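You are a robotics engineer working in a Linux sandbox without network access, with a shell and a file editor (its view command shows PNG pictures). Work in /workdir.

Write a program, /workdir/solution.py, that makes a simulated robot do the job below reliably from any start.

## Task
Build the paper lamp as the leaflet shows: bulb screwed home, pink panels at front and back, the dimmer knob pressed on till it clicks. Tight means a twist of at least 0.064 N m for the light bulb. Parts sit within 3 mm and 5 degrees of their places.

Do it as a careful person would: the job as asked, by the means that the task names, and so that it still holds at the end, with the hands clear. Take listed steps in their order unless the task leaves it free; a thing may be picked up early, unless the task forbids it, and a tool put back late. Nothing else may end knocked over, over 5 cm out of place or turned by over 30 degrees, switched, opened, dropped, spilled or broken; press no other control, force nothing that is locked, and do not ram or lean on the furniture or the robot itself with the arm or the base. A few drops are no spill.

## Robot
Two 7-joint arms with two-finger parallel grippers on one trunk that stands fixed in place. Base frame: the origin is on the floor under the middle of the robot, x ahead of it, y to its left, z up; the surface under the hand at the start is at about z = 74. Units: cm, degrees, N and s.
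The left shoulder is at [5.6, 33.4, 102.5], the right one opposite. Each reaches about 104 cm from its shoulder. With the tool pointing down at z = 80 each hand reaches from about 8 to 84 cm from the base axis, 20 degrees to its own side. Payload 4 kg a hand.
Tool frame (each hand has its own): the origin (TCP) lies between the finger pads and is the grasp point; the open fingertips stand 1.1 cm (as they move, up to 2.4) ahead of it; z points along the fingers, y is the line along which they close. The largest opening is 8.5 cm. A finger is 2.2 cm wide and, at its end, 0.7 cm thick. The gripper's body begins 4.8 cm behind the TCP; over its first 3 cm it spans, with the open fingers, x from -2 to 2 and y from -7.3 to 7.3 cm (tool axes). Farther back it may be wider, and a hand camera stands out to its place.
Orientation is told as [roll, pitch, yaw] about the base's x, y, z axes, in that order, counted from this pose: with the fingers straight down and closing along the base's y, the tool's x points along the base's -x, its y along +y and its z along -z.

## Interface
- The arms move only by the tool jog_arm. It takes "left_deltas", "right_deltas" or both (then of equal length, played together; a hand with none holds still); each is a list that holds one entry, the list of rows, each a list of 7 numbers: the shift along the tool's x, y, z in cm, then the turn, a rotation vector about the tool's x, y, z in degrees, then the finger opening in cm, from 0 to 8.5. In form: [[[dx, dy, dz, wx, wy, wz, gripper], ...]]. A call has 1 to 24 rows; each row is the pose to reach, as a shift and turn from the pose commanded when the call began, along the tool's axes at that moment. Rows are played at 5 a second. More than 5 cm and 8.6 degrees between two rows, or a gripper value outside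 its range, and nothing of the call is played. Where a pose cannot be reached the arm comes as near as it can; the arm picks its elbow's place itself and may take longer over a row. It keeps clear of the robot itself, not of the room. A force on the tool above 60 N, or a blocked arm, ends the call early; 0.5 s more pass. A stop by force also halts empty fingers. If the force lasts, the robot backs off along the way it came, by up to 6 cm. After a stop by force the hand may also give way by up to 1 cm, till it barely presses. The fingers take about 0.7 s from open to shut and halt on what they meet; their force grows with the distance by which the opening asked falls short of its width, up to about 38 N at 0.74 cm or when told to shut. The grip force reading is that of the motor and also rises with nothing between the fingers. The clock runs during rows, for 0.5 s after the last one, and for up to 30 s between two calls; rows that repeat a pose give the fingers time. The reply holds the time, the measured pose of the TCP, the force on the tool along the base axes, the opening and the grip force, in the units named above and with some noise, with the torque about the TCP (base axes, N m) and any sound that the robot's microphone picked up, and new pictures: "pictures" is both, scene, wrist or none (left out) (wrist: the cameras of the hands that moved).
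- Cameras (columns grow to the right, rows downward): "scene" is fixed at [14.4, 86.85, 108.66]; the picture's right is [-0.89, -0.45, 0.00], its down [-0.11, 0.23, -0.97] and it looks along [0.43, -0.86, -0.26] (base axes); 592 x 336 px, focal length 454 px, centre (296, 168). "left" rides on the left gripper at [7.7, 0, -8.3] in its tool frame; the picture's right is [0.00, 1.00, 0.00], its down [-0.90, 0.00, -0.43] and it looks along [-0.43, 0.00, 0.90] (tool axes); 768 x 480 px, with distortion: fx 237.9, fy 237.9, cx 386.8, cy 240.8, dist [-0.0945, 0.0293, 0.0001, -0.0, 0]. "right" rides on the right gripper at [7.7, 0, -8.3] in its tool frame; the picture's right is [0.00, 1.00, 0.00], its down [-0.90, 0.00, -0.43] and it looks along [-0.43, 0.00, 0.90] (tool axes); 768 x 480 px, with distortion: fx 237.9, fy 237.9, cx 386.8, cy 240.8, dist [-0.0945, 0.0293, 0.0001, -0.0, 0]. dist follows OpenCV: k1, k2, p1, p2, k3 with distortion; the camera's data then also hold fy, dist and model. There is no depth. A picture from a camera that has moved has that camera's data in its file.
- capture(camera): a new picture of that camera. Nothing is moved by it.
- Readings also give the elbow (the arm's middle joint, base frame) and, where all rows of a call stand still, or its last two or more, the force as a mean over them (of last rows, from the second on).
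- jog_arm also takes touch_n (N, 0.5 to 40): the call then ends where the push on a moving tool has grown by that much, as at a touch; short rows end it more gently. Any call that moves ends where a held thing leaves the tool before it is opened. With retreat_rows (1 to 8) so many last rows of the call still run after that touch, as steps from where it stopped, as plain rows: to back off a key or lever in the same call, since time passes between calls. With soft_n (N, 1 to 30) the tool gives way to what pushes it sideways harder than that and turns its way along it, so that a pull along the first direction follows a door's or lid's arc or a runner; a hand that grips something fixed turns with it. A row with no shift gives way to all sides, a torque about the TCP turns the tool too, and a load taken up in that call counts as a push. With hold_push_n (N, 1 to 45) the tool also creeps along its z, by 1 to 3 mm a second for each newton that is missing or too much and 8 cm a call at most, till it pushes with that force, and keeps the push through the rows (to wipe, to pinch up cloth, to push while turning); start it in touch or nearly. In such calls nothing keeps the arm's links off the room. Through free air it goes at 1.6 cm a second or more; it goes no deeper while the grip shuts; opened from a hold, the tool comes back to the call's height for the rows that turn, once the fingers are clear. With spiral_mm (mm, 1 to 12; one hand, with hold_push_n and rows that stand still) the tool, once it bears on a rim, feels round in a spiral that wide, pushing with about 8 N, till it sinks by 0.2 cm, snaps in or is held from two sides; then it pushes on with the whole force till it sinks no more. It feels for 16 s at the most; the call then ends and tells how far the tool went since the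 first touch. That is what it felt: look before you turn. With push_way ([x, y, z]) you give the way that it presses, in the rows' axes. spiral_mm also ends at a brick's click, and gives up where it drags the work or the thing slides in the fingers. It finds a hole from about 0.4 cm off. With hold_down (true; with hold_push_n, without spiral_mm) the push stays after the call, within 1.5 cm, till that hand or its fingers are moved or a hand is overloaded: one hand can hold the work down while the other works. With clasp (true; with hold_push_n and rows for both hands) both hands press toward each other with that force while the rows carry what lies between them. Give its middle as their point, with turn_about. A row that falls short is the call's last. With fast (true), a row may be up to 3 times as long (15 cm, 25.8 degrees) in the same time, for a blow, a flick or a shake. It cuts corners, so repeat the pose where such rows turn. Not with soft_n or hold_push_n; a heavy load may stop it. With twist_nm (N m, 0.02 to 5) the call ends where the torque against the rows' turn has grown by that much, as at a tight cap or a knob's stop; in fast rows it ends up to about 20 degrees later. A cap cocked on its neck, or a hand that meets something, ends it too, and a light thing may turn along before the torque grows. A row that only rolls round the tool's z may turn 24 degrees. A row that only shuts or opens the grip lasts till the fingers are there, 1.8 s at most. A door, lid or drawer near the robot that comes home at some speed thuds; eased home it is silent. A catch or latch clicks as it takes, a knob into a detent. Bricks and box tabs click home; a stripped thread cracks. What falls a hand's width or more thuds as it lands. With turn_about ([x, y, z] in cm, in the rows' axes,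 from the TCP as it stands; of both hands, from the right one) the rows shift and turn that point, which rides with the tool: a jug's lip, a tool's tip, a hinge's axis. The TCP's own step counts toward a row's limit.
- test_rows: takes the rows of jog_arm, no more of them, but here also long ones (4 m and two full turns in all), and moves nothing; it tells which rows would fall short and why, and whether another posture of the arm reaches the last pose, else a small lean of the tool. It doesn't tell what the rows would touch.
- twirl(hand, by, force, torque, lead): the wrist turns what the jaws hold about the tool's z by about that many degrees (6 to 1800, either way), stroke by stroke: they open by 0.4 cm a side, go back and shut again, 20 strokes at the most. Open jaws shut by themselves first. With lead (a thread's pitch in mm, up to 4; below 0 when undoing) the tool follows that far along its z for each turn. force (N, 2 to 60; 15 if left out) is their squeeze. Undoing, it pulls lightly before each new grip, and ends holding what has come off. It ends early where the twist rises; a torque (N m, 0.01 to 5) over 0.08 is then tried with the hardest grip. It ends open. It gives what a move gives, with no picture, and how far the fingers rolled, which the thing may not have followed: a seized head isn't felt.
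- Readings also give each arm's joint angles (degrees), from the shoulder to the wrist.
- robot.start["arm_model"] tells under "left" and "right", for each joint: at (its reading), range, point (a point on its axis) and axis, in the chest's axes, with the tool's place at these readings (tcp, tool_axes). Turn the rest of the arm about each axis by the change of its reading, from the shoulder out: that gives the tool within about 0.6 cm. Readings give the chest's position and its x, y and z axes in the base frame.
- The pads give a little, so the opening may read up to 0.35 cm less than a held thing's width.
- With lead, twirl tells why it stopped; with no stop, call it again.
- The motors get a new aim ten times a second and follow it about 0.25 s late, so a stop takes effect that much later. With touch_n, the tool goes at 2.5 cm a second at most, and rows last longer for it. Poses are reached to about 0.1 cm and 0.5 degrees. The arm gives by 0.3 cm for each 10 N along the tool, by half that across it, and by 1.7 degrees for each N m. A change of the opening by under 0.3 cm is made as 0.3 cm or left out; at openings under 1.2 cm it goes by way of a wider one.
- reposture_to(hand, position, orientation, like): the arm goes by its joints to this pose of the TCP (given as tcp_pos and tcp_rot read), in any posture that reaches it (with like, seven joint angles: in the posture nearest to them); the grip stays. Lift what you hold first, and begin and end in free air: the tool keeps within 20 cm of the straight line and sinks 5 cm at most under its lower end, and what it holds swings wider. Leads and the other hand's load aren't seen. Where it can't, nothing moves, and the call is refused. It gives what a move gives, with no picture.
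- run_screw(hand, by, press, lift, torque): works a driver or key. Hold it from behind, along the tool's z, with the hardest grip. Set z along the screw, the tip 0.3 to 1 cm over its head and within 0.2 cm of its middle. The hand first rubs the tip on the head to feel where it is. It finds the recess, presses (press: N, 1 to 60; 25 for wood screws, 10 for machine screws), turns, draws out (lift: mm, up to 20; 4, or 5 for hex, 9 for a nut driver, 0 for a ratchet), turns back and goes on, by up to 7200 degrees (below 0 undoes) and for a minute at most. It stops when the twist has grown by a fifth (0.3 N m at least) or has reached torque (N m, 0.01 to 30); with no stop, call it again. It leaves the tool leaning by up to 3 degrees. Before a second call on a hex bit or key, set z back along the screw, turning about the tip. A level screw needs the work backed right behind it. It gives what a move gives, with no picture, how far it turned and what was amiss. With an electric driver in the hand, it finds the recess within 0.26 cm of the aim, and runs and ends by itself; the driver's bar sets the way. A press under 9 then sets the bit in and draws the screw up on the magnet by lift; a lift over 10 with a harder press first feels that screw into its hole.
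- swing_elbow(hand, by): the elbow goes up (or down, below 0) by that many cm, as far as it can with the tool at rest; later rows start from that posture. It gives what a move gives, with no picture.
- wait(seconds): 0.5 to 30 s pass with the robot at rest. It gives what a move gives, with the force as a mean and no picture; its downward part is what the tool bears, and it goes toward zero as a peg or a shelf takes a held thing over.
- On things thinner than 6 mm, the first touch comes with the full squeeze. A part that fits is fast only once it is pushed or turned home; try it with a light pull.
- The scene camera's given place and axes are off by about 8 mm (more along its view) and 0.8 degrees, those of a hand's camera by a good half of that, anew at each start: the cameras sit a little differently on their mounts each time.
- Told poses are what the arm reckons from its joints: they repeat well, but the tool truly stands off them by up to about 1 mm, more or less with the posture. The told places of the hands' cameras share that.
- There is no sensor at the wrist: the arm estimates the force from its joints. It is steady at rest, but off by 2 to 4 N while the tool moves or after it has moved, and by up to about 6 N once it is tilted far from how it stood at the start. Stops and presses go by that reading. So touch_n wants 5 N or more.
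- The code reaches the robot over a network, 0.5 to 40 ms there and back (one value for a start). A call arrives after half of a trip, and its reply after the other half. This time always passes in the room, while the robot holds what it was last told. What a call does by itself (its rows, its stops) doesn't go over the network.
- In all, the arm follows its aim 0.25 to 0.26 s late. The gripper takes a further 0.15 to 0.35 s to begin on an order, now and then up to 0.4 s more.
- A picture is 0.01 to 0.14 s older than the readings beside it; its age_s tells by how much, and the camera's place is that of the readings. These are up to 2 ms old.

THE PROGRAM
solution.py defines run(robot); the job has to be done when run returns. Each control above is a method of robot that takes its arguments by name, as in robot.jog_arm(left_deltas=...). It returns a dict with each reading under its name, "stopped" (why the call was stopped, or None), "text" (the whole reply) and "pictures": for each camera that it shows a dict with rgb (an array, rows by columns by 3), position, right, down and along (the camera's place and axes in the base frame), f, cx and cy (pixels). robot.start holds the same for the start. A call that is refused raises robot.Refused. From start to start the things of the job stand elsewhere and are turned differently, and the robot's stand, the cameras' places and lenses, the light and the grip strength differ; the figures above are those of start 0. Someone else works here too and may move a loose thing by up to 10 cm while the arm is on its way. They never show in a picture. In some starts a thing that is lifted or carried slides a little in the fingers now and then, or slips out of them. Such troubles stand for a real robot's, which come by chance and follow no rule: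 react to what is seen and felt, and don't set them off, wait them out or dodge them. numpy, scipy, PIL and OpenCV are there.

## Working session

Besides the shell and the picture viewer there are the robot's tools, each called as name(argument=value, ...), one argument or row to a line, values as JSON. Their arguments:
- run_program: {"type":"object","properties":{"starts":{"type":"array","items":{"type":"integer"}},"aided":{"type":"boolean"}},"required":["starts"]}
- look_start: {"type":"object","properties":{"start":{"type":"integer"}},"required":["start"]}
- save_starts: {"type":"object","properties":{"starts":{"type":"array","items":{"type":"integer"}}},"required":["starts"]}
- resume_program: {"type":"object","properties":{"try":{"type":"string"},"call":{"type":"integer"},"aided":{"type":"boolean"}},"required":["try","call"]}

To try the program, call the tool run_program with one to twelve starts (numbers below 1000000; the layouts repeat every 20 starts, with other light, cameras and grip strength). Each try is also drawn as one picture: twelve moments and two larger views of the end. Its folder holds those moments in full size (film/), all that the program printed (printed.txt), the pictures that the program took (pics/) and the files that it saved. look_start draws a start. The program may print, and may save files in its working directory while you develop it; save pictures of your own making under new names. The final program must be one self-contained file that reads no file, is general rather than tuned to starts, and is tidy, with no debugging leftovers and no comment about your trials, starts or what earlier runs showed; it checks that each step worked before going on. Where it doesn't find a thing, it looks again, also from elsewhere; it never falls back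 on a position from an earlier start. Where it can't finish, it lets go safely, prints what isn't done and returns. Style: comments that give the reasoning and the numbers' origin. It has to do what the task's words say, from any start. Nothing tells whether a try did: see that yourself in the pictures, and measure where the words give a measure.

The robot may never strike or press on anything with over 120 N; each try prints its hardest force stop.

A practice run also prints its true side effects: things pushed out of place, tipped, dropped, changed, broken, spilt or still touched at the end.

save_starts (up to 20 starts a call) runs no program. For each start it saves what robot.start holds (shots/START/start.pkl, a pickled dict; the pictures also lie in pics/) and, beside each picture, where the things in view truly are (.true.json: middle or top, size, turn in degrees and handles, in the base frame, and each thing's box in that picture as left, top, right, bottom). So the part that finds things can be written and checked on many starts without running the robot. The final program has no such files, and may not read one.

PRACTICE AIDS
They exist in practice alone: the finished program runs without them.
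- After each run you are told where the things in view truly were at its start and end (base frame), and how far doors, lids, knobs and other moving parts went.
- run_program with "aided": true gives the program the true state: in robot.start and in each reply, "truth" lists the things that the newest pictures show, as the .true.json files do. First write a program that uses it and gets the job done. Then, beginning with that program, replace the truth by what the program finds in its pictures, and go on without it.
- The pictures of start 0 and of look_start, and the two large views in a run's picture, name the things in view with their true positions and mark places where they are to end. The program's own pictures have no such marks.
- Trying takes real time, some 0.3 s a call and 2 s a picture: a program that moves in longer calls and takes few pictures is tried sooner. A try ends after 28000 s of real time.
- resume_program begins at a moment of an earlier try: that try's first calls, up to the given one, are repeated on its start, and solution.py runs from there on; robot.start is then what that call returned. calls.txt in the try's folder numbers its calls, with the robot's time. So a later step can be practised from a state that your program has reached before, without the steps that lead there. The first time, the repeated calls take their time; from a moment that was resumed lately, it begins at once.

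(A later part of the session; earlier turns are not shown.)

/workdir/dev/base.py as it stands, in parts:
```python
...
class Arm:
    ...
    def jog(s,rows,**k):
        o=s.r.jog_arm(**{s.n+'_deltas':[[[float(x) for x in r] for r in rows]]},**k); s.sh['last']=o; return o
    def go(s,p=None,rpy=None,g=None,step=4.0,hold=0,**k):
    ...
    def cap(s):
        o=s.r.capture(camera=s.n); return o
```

```bash
cd /workdir; ls runs/002_start10 runs/002_start10/pics; head -30 runs/002_start10/printed.txt; head -20 runs/002_start10/calls.txt
```

```text
runs/002_start10:
calls.txt
film
film.png
pics
printed.txt
solution.py

runs/002_start10/pics:
000_left.json
000_left.png
000_right.json
000_right.png
000_scene.json
000_scene.png
001_right.json
001_right.png
004_right.json
004_right.png
008_right.json
008_right.png
011_right.json
011_right.png
014_right.json
014_right.png
018_right.json
018_right.png
021_right.json
021_right.png
025_right.json
025_right.png
028_right.json
028_right.png
031_right.json
031_right.png
035_right.json
035_right.png
038_right.json
038_right.png
042_right.json
042_right.png
045_right.json
045_right.png
049_right.json
049_right.png
052_right.json
052_right.png
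056_left.json
056_left.png
059_left.json
059_left.png
062_left.json
062_left.png
066_left.json
066_left.png
069_left.json
069_left.png
073_left.json
073_left.png
taken
[60, -5, 104] [0, -30, 0] [ 59.96  -4.98 104.04] [ -0.1 -30.2   0.2] [ 15.7  28.5 -32.3  82.5  42.9  55.9 118.8] None
['stopped', 'text', 'taken', 'truth', 'pictures']
[72, -16, 99] [0, -35, 0] [ 71.97 -16.08  99.03] [  0.  -35.    0.1] [  2.2  36.  -29.   82.   47.6  40.2 128.1] None
['stopped', 'text', 'taken', 'truth', 'pictures']
[72, -5, 99] [0, -35, 0] [71.99 -5.06 98.97] [  0.  -34.9   0.1] [ 16.2  41.6 -26.7  71.   49.4  48.7 121.2] None
['stopped', 'text', 'taken', 'truth', 'pictures']
[72, 6, 100] [0, -35, 0] [71.99  5.95 99.99] [  0.2 -35.   -0.1] [ 28.9  49.9 -25.5  52.1  49.3  60.2 120.8] None
['stopped', 'text', 'taken', 'truth', 'pictures']
[72, -16, 95] [0, -20, 0] [ 72.04 -16.05  95.13] [  0.1 -20.2   0.1] [  1.   46.1 -34.1  65.5  37.3  58.6 142.3] None
['stopped', 'text', 'taken', 'truth', 'pictures']
[72, -5, 95] [0, -20, 0] [71.96 -5.04 95.02] [  0.  -20.   -0.3] [ 14.6  51.6 -31.6  53.   38.5  65.8 135.9] None
['stopped', 'text', 'taken', 'truth', 'pictures']
[72, -5, 88] [0, -20, 0] [72.05 -5.02 87.94] [  0.  -20.1   0.2] [ 14.3  54.9 -29.6  59.6  40.8  56.7 132.2] None
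['stopped', 'text', 'taken', 'truth', 'pictures']
[72, -13, 88] [0, -20, 0] [ 71.96 -13.06  88.01] [  0.1 -20.   -0.1] [  5.1  50.9 -30.7  68.9  40.5  51.3 135.8] None
['stopped', 'text', 'taken', 'truth', 'pictures']
[60, -5, 95] [0, 0, 0] [60.06 -5.04 95.04] [ 0.1 -0.2 -0.1] [ 12.8  49.9 -36.8  54.9  27.6  82.2 137.5] None
['stopped', 'text', 'taken', 'truth', 'pictures']
[52, 0, 84] [0, 0, 0] [5.200e+01 3.000e-02 8.394e+01] [-0.2  0.2 -0.2] [ 17.9  51.2 -34.8  75.6  30.   62.7 123.3] None
['stopped', 'text', 'taken', 'truth', 'pictures']
[45, 0, 82] [0, 0, 0] [ 4.497e+01 -1.000e-02  8.201e+01] [ 0.  -0.1  0.2] [ 20.   46.7 -34.5  90.1  31.2  53.  115. ] None
['stopped', 'text', 'taken', 'truth', 'pictures']
[45, -12.8, 80] [0, 0, 0] [ 45.   -12.81  80.1 ] [ 0.4  0.1 -0.2] [  4.1  42.4 -34.8 105.7  34.   42.7 122.2] None
['stopped', 'text', 'taken', 'truth', 'pictures']
[45, -12.8, 97] [0, 0, 0] [ 45.06 -12.76  96.92] [-0.2  0.2  0.3] [ -2.6  29.  -45.5  92.4  21.9  68.1 132.7] None
['stopped', 'text', 'taken', 'truth', 'pictures']
[58, -31, 94] [0, 0, 0] [ 57.93 -30.98  93.98] [ 0.1 -0.2  0. ] [-21.   39.9 -41.9  79.4  27.   70.5 156.9] None
['stopped', 'text', 'taken', 'truth', 'pictures']
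[50, -31, 100] [0, 0, 0] [ 49.97 -30.99  99.98] [0.1 0.  0. ] [-28.5  27.3 -46.9  89.1  20.4  72.6 158.6] None
1 0.1 s capture
2 1.8 s jog_arm
3 2.6 s jog_arm
4 2.6 s capture
5 4.6 s jog_arm
6 5.3 s jog_arm
7 5.4 s capture
8 6.9 s jog_arm
9 7.7 s jog_arm
10 7.7 s capture
11 9.2 s jog_arm
12 10.0 s jog_arm
13 10.0 s capture
14 12.2 s jog_arm
15 12.9 s jog_arm
16 13.0 s capture
17 14.5 s jog_arm
18 15.2 s jog_arm
19 15.3 s capture
20 16.6 s jog_arm
```

View /workdir/runs/002_start10/film.png

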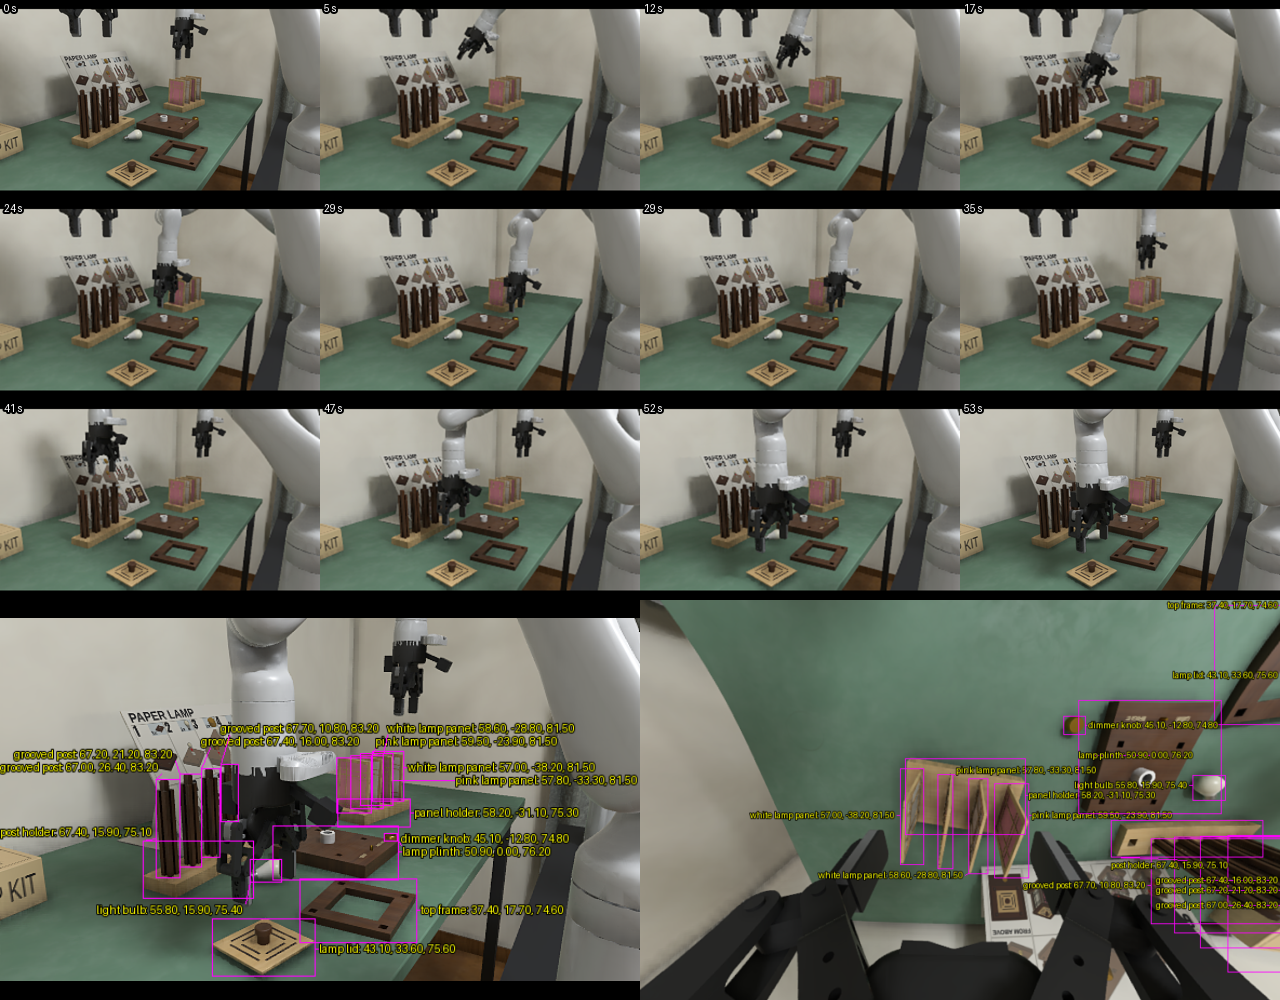

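```bash
cd /workdir; python3 -c "
import cv2,numpy as np
r='runs/002_start10/pics/'
for n in ['004','008','011','014','018','021','025','028']:
    im=cv2.imread(r+n+'_right.png')[::-1,::-1]
    cv2.imwrite('tmp/l'+n+'.png',cv2.resize(im,None,fx=2,fy=2,interpolation=cv2.INTER_CUBIC))
"
```

```text
(no output)
```

View /workdir/tmp/l011.png

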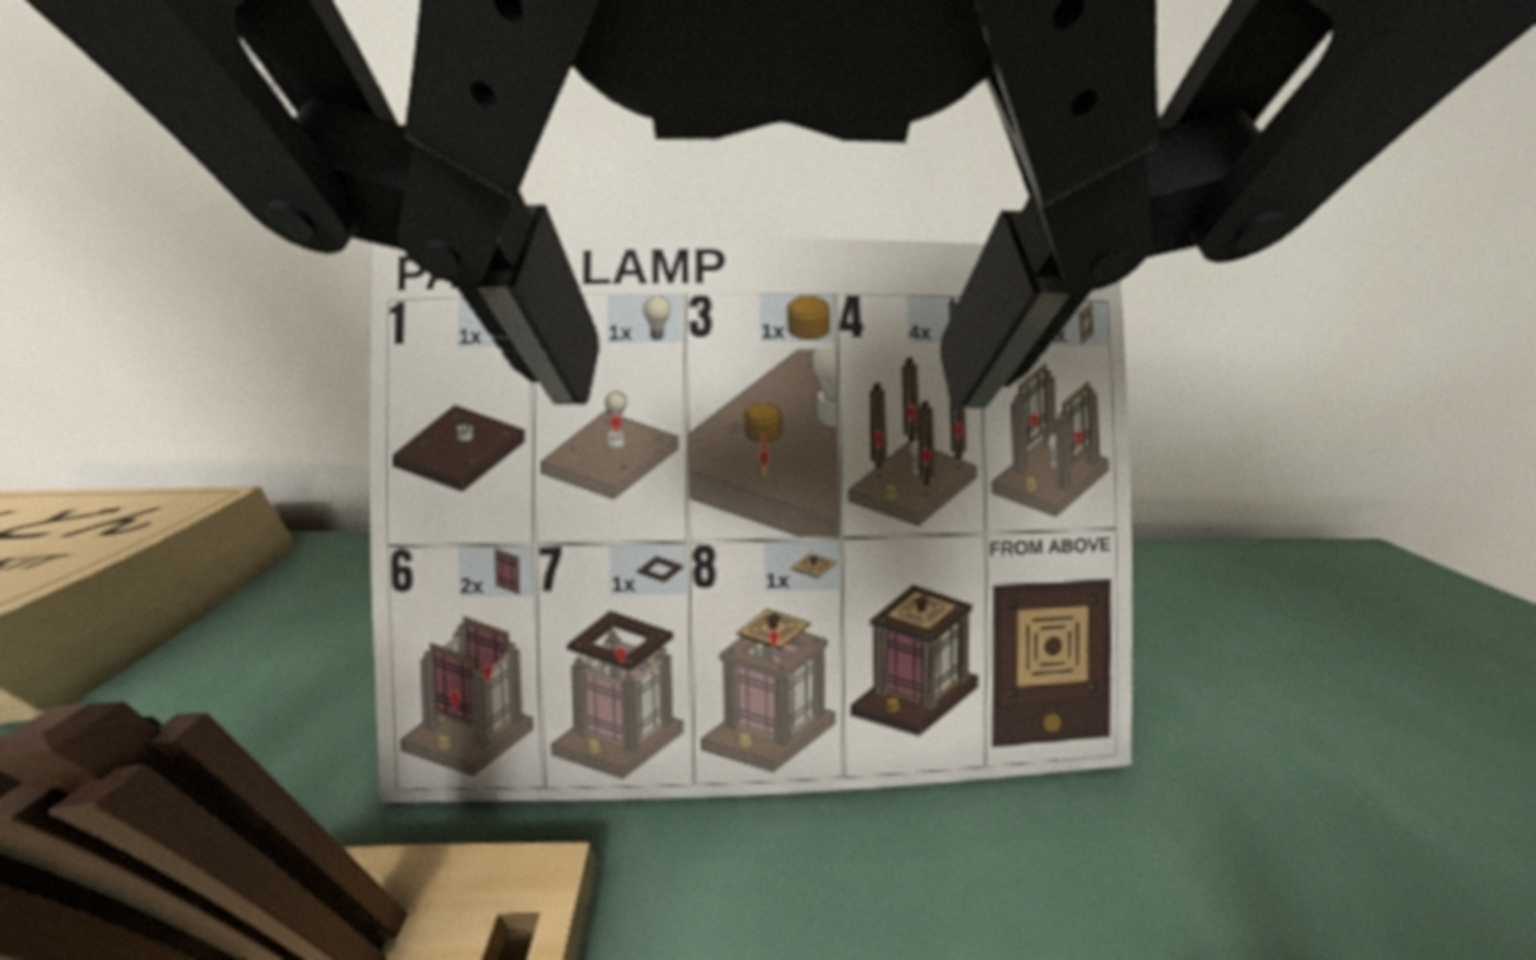

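```bash
cd /workdir; python3 -c "
import cv2,numpy as np
r='runs/002_start10/pics/'
def ld(n): return cv2.imread(r+n+'.png')[::-1,::-1]
def m(ns,f):
    ims=[ld(n) for n in ns]
    cv2.imwrite(f,np.vstack([np.hstack(ims[i:i+2]) for i in range(0,len(ims),2)]))
m(['031_right','035_right','038_right','042_right','049_right','052_right'],'tmp/a.png')
m(['056_left','059_left','062_left','066_left','069_left','073_left'],'tmp/b.png')
"
```

```text
(no output)
```

View /workdir/tmp/a.png

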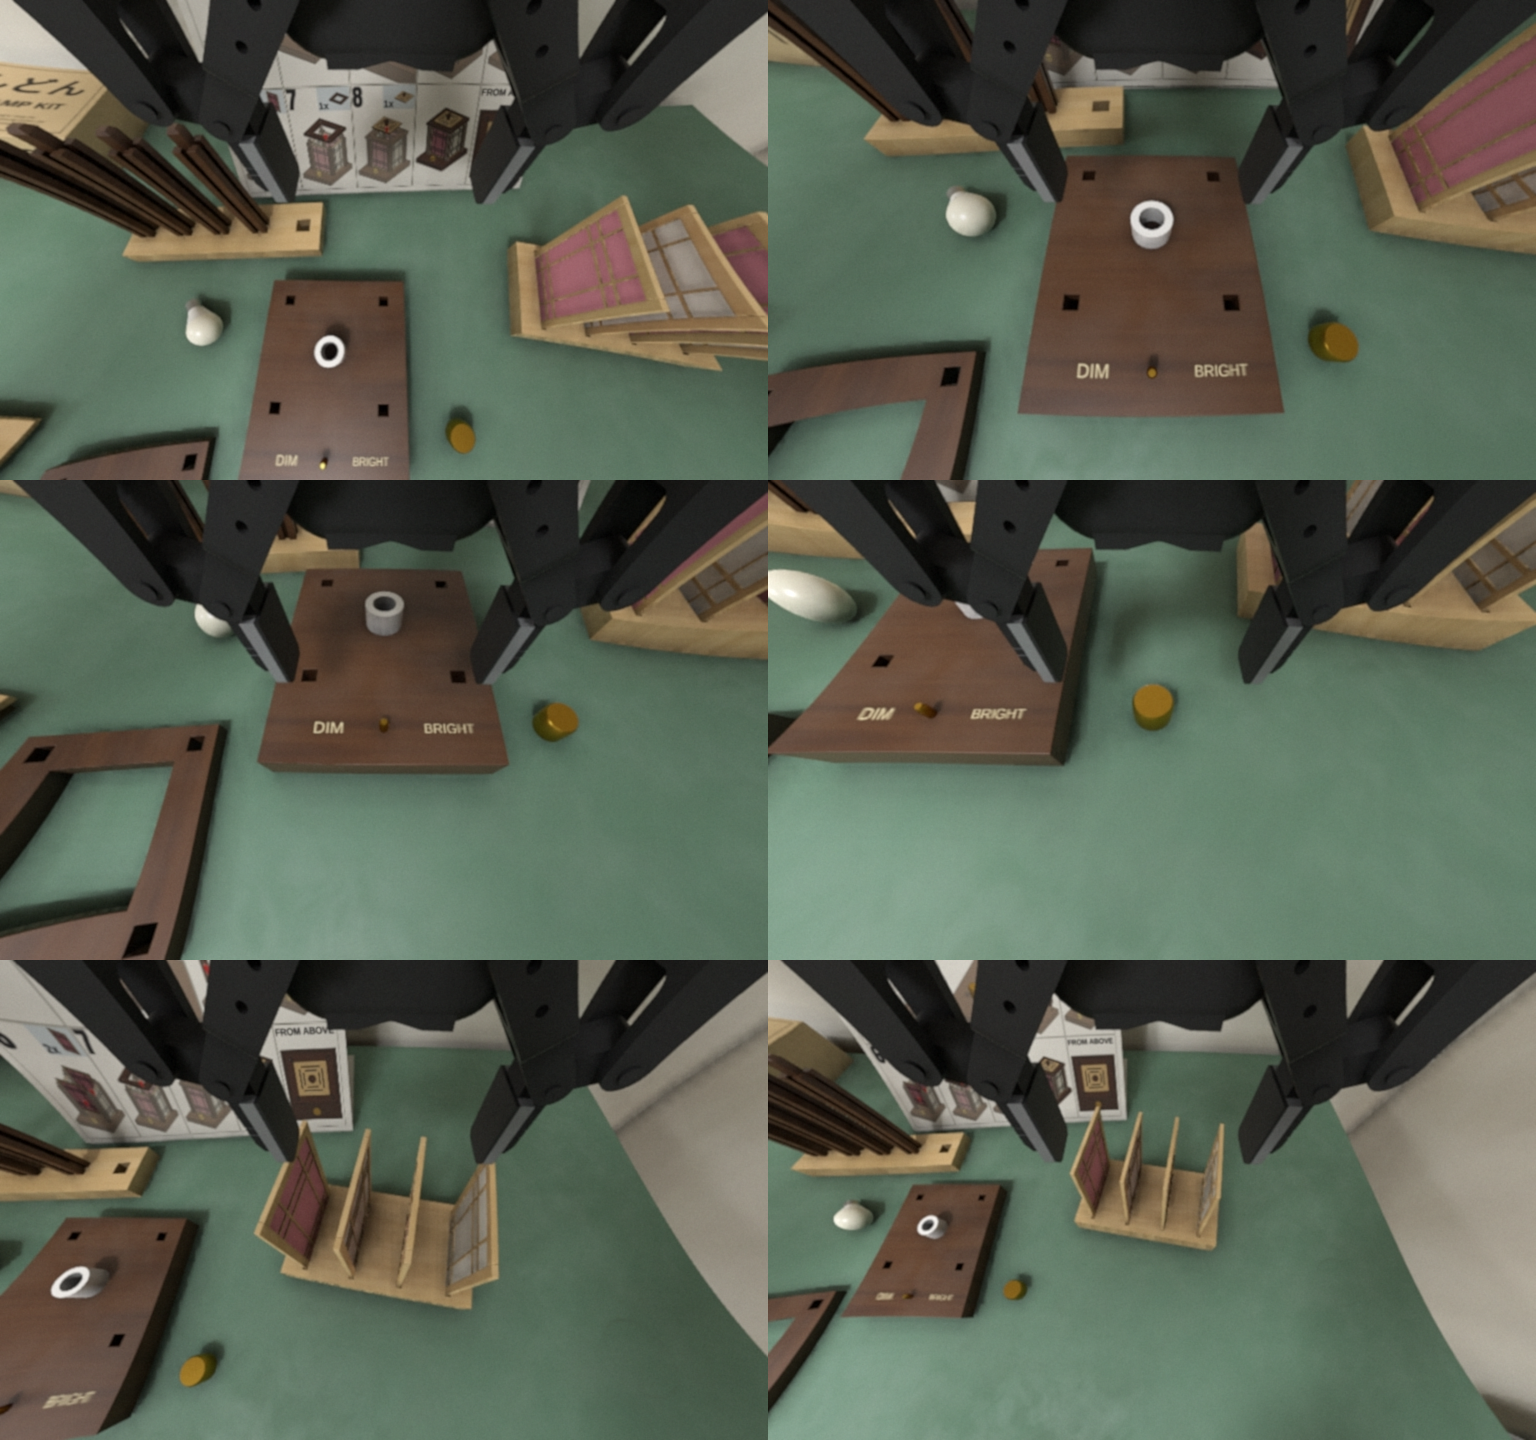

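View /workdir/tmp/b.png

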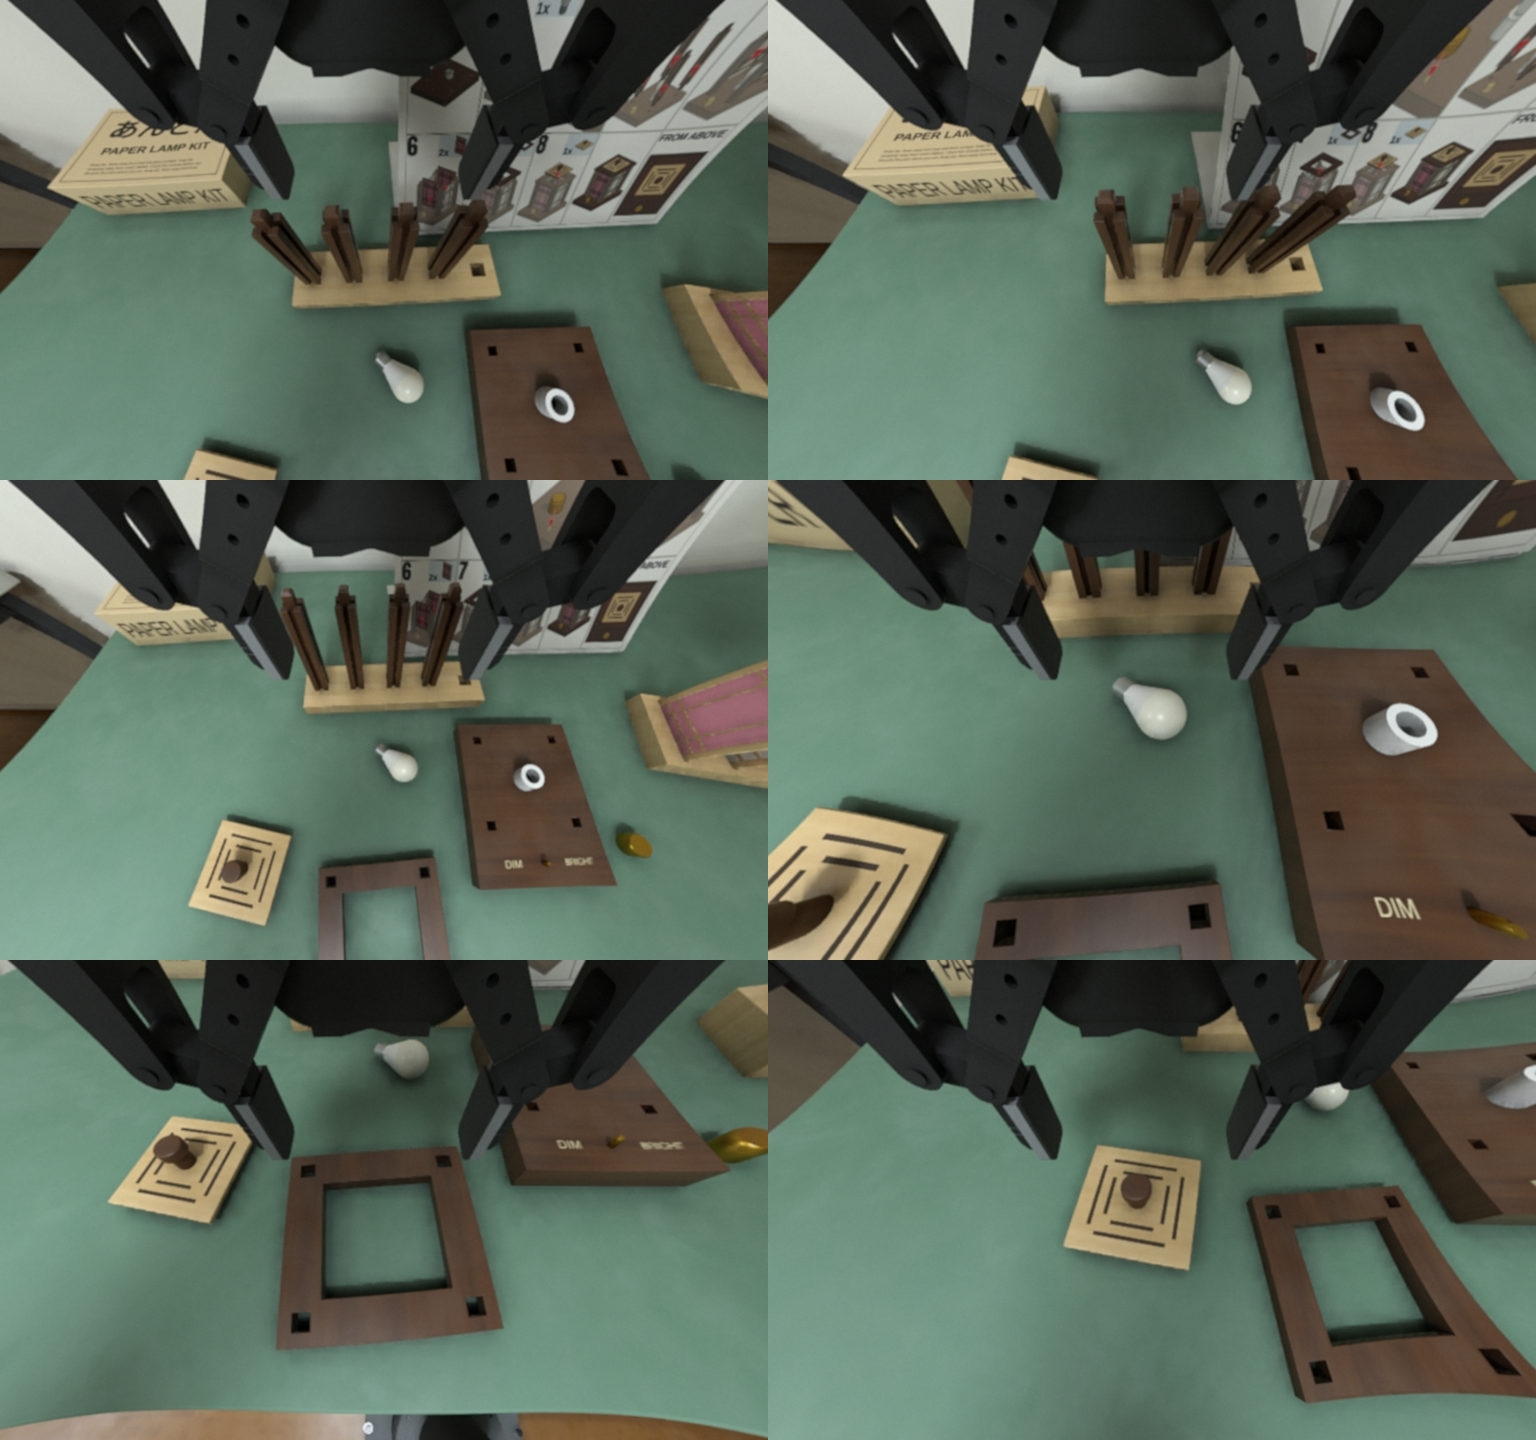

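```bash
cd /workdir; cat > dev/ex2.py <<'EOF'
def run(robot):
    np.set_printoptions(precision=3,suppress=True,linewidth=200)
    sh={'last':robot.start}
    L=Arm(robot,'left',sh);Rr=Arm(robot,'right',sh)
    log=[]
    def shot(a,p,rpy,tag=''):
        o=a.go(p,rpy,hold=3)
        c=a.cap()
        log.append(dict(tag=tag,arm=a.n,p=a.p,rot=a['tcp_rot'],q=a['joint angles'],g=a['opening'],pic=c['pictures'][a.n],truth=c['truth']))
        print(len(log)-1,tag,a.p,a['tcp_rot'],o['stopped'],c['taken'])
    L.go([45,35,107],[0,0,0])
    # positioning noise
    print('repeat');
    for i in range(6):
        Rr.go([56,-5,92],[0,0,0]); print(Rr.p,Rr['tcp_rot'],Rr['force'])
    print('zero rows')
    for i in range(5):
        Rr.jog([[0,0,0,0,0,0,8.5]]); print(Rr.p,Rr['tcp_rot'],Rr['force'])
    print('wait')
    for i in range(3):
        sh['last']=robot.wait(seconds=0.5); print(Rr.p,Rr['tcp_rot'],Rr['force'])
    print('small steps')
    for i in range(8):
        Rr.jog([[0.03,0,0,0,0,0,8.5]]); print(Rr.p,Rr['tcp_rot'],Rr['force'])
    print(sh['last']['text'])
    for p,r in [([58,-5,92],[0,0,0]),([58,-5,84],[0,0,0]),([56,-5,88],[0,0,45]),([56,-5,88],[0,0,90]),([56,-5,88],[0,0,-30]),([56,-5,88],[25,0,0]),([56,-5,88],[-25,0,0]),([56,-5,88],[0,-30,0]),([60,-5,88],[0,20,0]),([66,-5,81],[0,0,0]),([66,-5,84],[0,0,0]),([57,-5,83],[0,0,0]),([54,-5,79],[0,0,0]),([53,-5,80],[0,-35,0])]:
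        shot(Rr,p,r,'plinth')
    Rr.go([53,-5,98],[0,0,0])
    Rr.go([56,-25,98],[0,0,0])
    for p,r in [([66,-36,93],[0,0,-7]),([72,-36,93],[0,0,-7]),([60,-36,93],[0,-30,-7]),([63,-25,93],[0,-30,-97]),([63,-22,93],[0,-45,-97])]:
        shot(Rr,p,r,'panels')
    Rr.go([50,-25,103],[0,0,0])
    for p,r in [([58,-5,92],[0,0,0]),([56,-5,88],[0,0,-45]),([56,-5,88],[25,0,0]),([56,-5,88],[0,-30,0])]:
        L.go([50,5,98],[0,0,0]) if p[2]==92 else None
        shot(L,p,r,'plinth')
    L.go([55,10,100],[0,0,0])
    for p,r in [([77,25.3,96],[0,0,-2]),([70,25.3,95],[0,0,-2]),([66,25.3,93],[0,-40,-2]),([66,22.7,91],[0,-60,-2]),([62,22.7,85],[0,-40,-2]),([64,10,80],[0,-10,-2]),([62,11.5,81],[0,0,0]),([55,11.5,81],[0,-20,0]),([50,16,84],[0,0,0]),([50,16,80],[0,0,0]),([50,38,82],[0,0,0]),([44,38,82],[0,-30,0])]:
        shot(L,p,r,'left')
    pickle.dump(log,open('log.pkl','wb'))
EOF
cat dev/base.py dev/ex2.py > solution.py
```

```text
(no output)
```

run_program(
  starts=[0],
  aided=true,
)

```text
start 0: the program ran to its end; ended at 104 s after 98 calls; force stops 0; side effects: none; picture: runs/003_start0/film.png
truly, at the start (base frame, cm): grooved post middle [70.1, 30.5, 83.2], turned -92.0 degrees; grooved post middle [69.9, 25.3, 83.2], turned -92.0 degrees; grooved post middle [69.7, 20.1, 83.2], turned -92.0 degrees; grooved post middle [69.5, 14.9, 83.2], turned -92.0 degrees; pink lamp panel middle [64.8, -29.5, 81.5], turned -7.0 degrees; white lamp panel middle [64.2, -34.5, 81.5], turned -7.0 degrees; pink lamp panel middle [63.6, -39.0, 81.5], turned -7.0 degrees; white lamp panel middle [62.9, -44.0, 81.5], turned -7.0 degrees; top frame middle [44.3, 16.4, 74.6], turned 113.0 degrees; lamp lid middle [45.6, 38.5, 75.6], turned -13.0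 degrees; light bulb middle [57.0, 11.5, 75.4], turned -174.0 degrees; dimmer knob middle [61.0, -22.2, 74.8], turned -132.0 degrees; lamp plinth middle [55.9, -5.0, 76.2], turned -90.0 degrees; post holder middle [69.7, 20.0, 75.1], turned -92.0 degrees
truly, at the end (base frame, cm): grooved post middle [70.1, 30.5, 83.2], turned -92.0 degrees; grooved post middle [69.9, 25.3, 83.2], turned -92.0 degrees; grooved post middle [69.7, 20.1, 83.2], turned -92.0 degrees; grooved post middle [69.5, 14.9, 83.2], turned -92.0 degrees; pink lamp panel middle [64.8, -29.5, 81.5], turned -7.0 degrees; white lamp panel middle [64.2, -34.5, 81.5], turned -7.0 degrees; pink lamp panel middle [63.6, -39.0, 81.5], turned -7.0 degrees; white lamp panel middle [62.9, -44.0, 81.5], turned -7.0 degrees; top frame middle [44.3, 16.4, 74.6], turned 113.0 degrees; lamp lid middle [45.6, 38.5, 75.6], turned -13.0 degrees; light bulb middle [57.0, 11.5, 75.4], turned -174.0 degrees; dimmer knob middle [61.0, -22.2, 74.8], turned -132.0 degrees; post holder middle [69.7, 20.0, 75.1], turned -92.0 degrees; panel holder middle [63.9, -36.8, 75.3], turned -97.0 degrees; lamp plinth middle [55.9, -5.0, 76.2], turned -90.0 degrees
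 [0.0, -1.2, 0.4]
left_wrist_torque: [0.13, -0.03, 0.02]
left_opening: 8.53
left_grip_force: 0.1
left_joint angles: [-53.3, 41.0, -95.8, 88.0, 40.9, 95.2, 140.1]
left_elbow: [21.21, 55.47, 134.59]
right_tcp_pos: [55.8, -4.92, 92.0]
right_tcp_rot: [0.0, 0.0, 0.0]
right_force: [-1.2, -1.4, 1.1]
right_wrist_torque: [0.26, -0.11, -0.03]
right_opening: 8.53
right_grip_force: 0.0
right_joint angles: [19.1, 43.1, -20.3, 68.9, 14.6, 70.4, 140.7]
right_elbow: [33.19, -24.22, 133.32]
right joints allow a turn about the tool's z of: [360.0, -50.0]
chest position: [-0.02, -0.01, 102.48]
chest axes: [[1.0, 0.0, 0.0], [0.0, 1.0, 0.0], [0.0, 0.0, 1.0]]
0 plinth [57.93 -5.12 91.95] [0. 0. 0.] None 
1 plinth [58.01 -4.92 84.02] [0. 0. 0.] None 
2 plinth [56.03 -5.04 88.06] [ 0.  -0.3 44.9] None 
3 plinth [56.01 -5.03 87.99] [ 0.  -0.1 68.6] None 
4 plinth [56.01 -4.98 88.04] [ -0.2  -0.2 -29.8] None 
5 plinth [55.98 -4.98 88.03] [25.3  0.2  0.1] None 
6 plinth [55.98 -5.04 87.98] [-25.2  -0.2   0.3] None 
7 plinth [56.03 -5.   87.93] [  0.  -29.8  -0.1] None 
8 plinth [59.94 -4.97 88.01] [ 0.  19.9 -0.2] None 
9 plinth [66.01 -4.96 81.04] [0.1 0.  0. ] None 
10 plinth [66.02 -5.04 84.03] [0.1 0.  0. ] None 
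11 plinth [57.02 -5.02 82.98] [-0.2  0.1  0. ] None 
12 plinth [53.96 -4.99 78.96] [-0.2  0.1  0. ] None 
13 plinth [53.01 -4.99 80.01] [  0.5 -35.    0. ] None 
14 panels [ 66.09 -35.94  92.99] [ 0.   0.3 -6.8] None 
15 panels [ 72.01 -36.02  92.93] [ 0.  -0.3 -7.2] None 
16 panels [ 59.95 -36.06  93.07] [ -0.2 -29.9  -6.7] None 
17 panels [ 62.97 -24.98  93.04] [  0.  -29.8 -96.9] None 
18 panels [ 63.03 -22.01  93.  ] [  0.1 -45.1 -97.4] None 
19 plinth [57.93 -5.11 92.03] [0.  0.1 0. ] None 
20 plinth [56.01 -4.98 88.  ] [ -0.1  -0.1 -45.3] None 
21 plinth [55.95 -5.02 88.07] [23.8  0.2 -2. ] None 
22 plinth [55.99 -5.03 88.07] [22.2 -1.7 -2. ] None 
23 left [74.59 23.64 96.37] [-0.1 -0.1 -1.9] None 
24 left [70.02 25.25 94.98] [-0.1  0.  -1.8] None 
25 left [65.97 25.38 92.98] [  0.1 -40.1  -2.3] None 
26 left [66.05 22.68 90.98] [ -0.5 -59.9  -1.4] None 
27 left [61.94 22.67 85.02] [  0.3 -40.1  -2.3] None 
28 left [63.99 10.03 80.03] [-0.1 -9.8 -2.1] None 
29 left [61.99 11.46 81.03] [-0.1 -0.2  0.1] None 
30 left [55.03 11.51 81.  ] [  0.  -19.8   0. ] None 
31 left [49.99 16.06 83.95] [ 0.1 -0.1 -0.1] None 
32 left [49.93 15.96 80.07] [ 0.1 -0.1 -0.1] None 
33 left [49.92 37.97 81.97] [ 0.1 -0.1 -0.1] None 
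34 left [44.05 38.02 81.98] [ -0.1 -29.8   0.2] None
```

```bash
cd /workdir; head -28 runs/003_start0/printed.txt; python3 -c "
import pickle,cv2,numpy as np
log=pickle.load(open('runs/003_start0/log.pkl','rb'))
print(log[0]['truth'] if not isinstance(log[0]['truth'],list) else log[0]['truth'][:2])
def m(ns,f):
    ims=[log[n]['pic']['rgb'][::-1,::-1,::-1] for n in ns]
    cv2.imwrite(f,np.vstack([np.hstack(ims[i:i+2]) for i in range(0,len(ims),2)]))
m([23,24,25,26,27,28],'tmp/a.png')
m([9,12,13,16,17,18],'tmp/b.png')
"
```

```text
repeat
[56.04 -4.95 92.01] [-0.1  0.1  0. ] [-1.  -2.1  0.1]
[55.99 -5.07 91.99] [0. 0. 0.] [ 0.4 -1.2 -0.9]
[55.98 -4.92 92.01] [0. 0. 0.] [-0.7  0.2  0. ]
[56.06 -5.02 91.99] [0. 0. 0.] [-0.6 -0.7  0.7]
[55.97 -5.07 91.99] [0. 0. 0.] [-0.6 -0.2  0.5]
[56.01 -4.92 92.01] [0. 0. 0.] [-0.5 -1.3 -0.5]
zero rows
[56.02 -4.92 92.  ] [0. 0. 0.] [-0.5 -1.2 -0.5]
[56.02 -4.92 92.01] [0. 0. 0.] [-0.5 -1.3 -0.5]
[56.02 -4.92 92.01] [0. 0. 0.] [-0.4 -1.2 -0.6]
[56.02 -4.92 92.01] [0. 0. 0.] [-0.4 -1.3 -0.4]
[56.02 -4.92 92.  ] [0. 0. 0.] [-0.5 -1.2 -0.5]
wait
[56.02 -4.92 92.01] [0. 0. 0.] [-0.4 -1.2 -0.4]
[56.02 -4.92 92.01] [0. 0. 0.] [-0.4 -1.3 -0.5]
[56.02 -4.92 92.01] [0. 0. 0.] [-0.5 -1.3 -0.5]
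small steps
[55.92 -4.97 91.97] [0. 0. 0.] [-1.9 -1.2  0.2]
[55.93 -4.97 92.  ] [0. 0. 0.] [-1.7 -1.4  0.6]
[55.93 -4.98 91.99] [0. 0. 0.] [-1.7 -1.5  0.6]
[55.93 -4.98 91.99] [0. 0. 0.] [-1.8 -1.4  0.6]
[55.83 -5.02 91.98] [0. 0. 0.] [-0.7 -1.5  1. ]
[55.83 -5.02 91.99] [0. 0. 0.] [-0.6 -1.4  0.9]
[55.8  -4.93 92.01] [0. 0. 0.] [-1.3 -1.3  1.1]
[55.8  -4.92 92.  ] [0. 0. 0.] [-1.2 -1.4  1.1]
time_s: 18.5
left_tcp_pos: [44.94, 35.05, 106.97]
[{'name': 'grooved post', 'centre': [70.1, 30.5, 83.2], 'size': [2.0, 2.0, 17.2], 'yaw': -92.0, 'tilt': 0, 'foot_top_z': [74.6, 91.8]}, {'name': 'grooved post', 'centre': [69.9, 25.3, 83.2], 'size': [2.0, 2.0, 17.2], 'yaw': -92.0, 'tilt': 0, 'foot_top_z': [74.6, 91.8]}]
```

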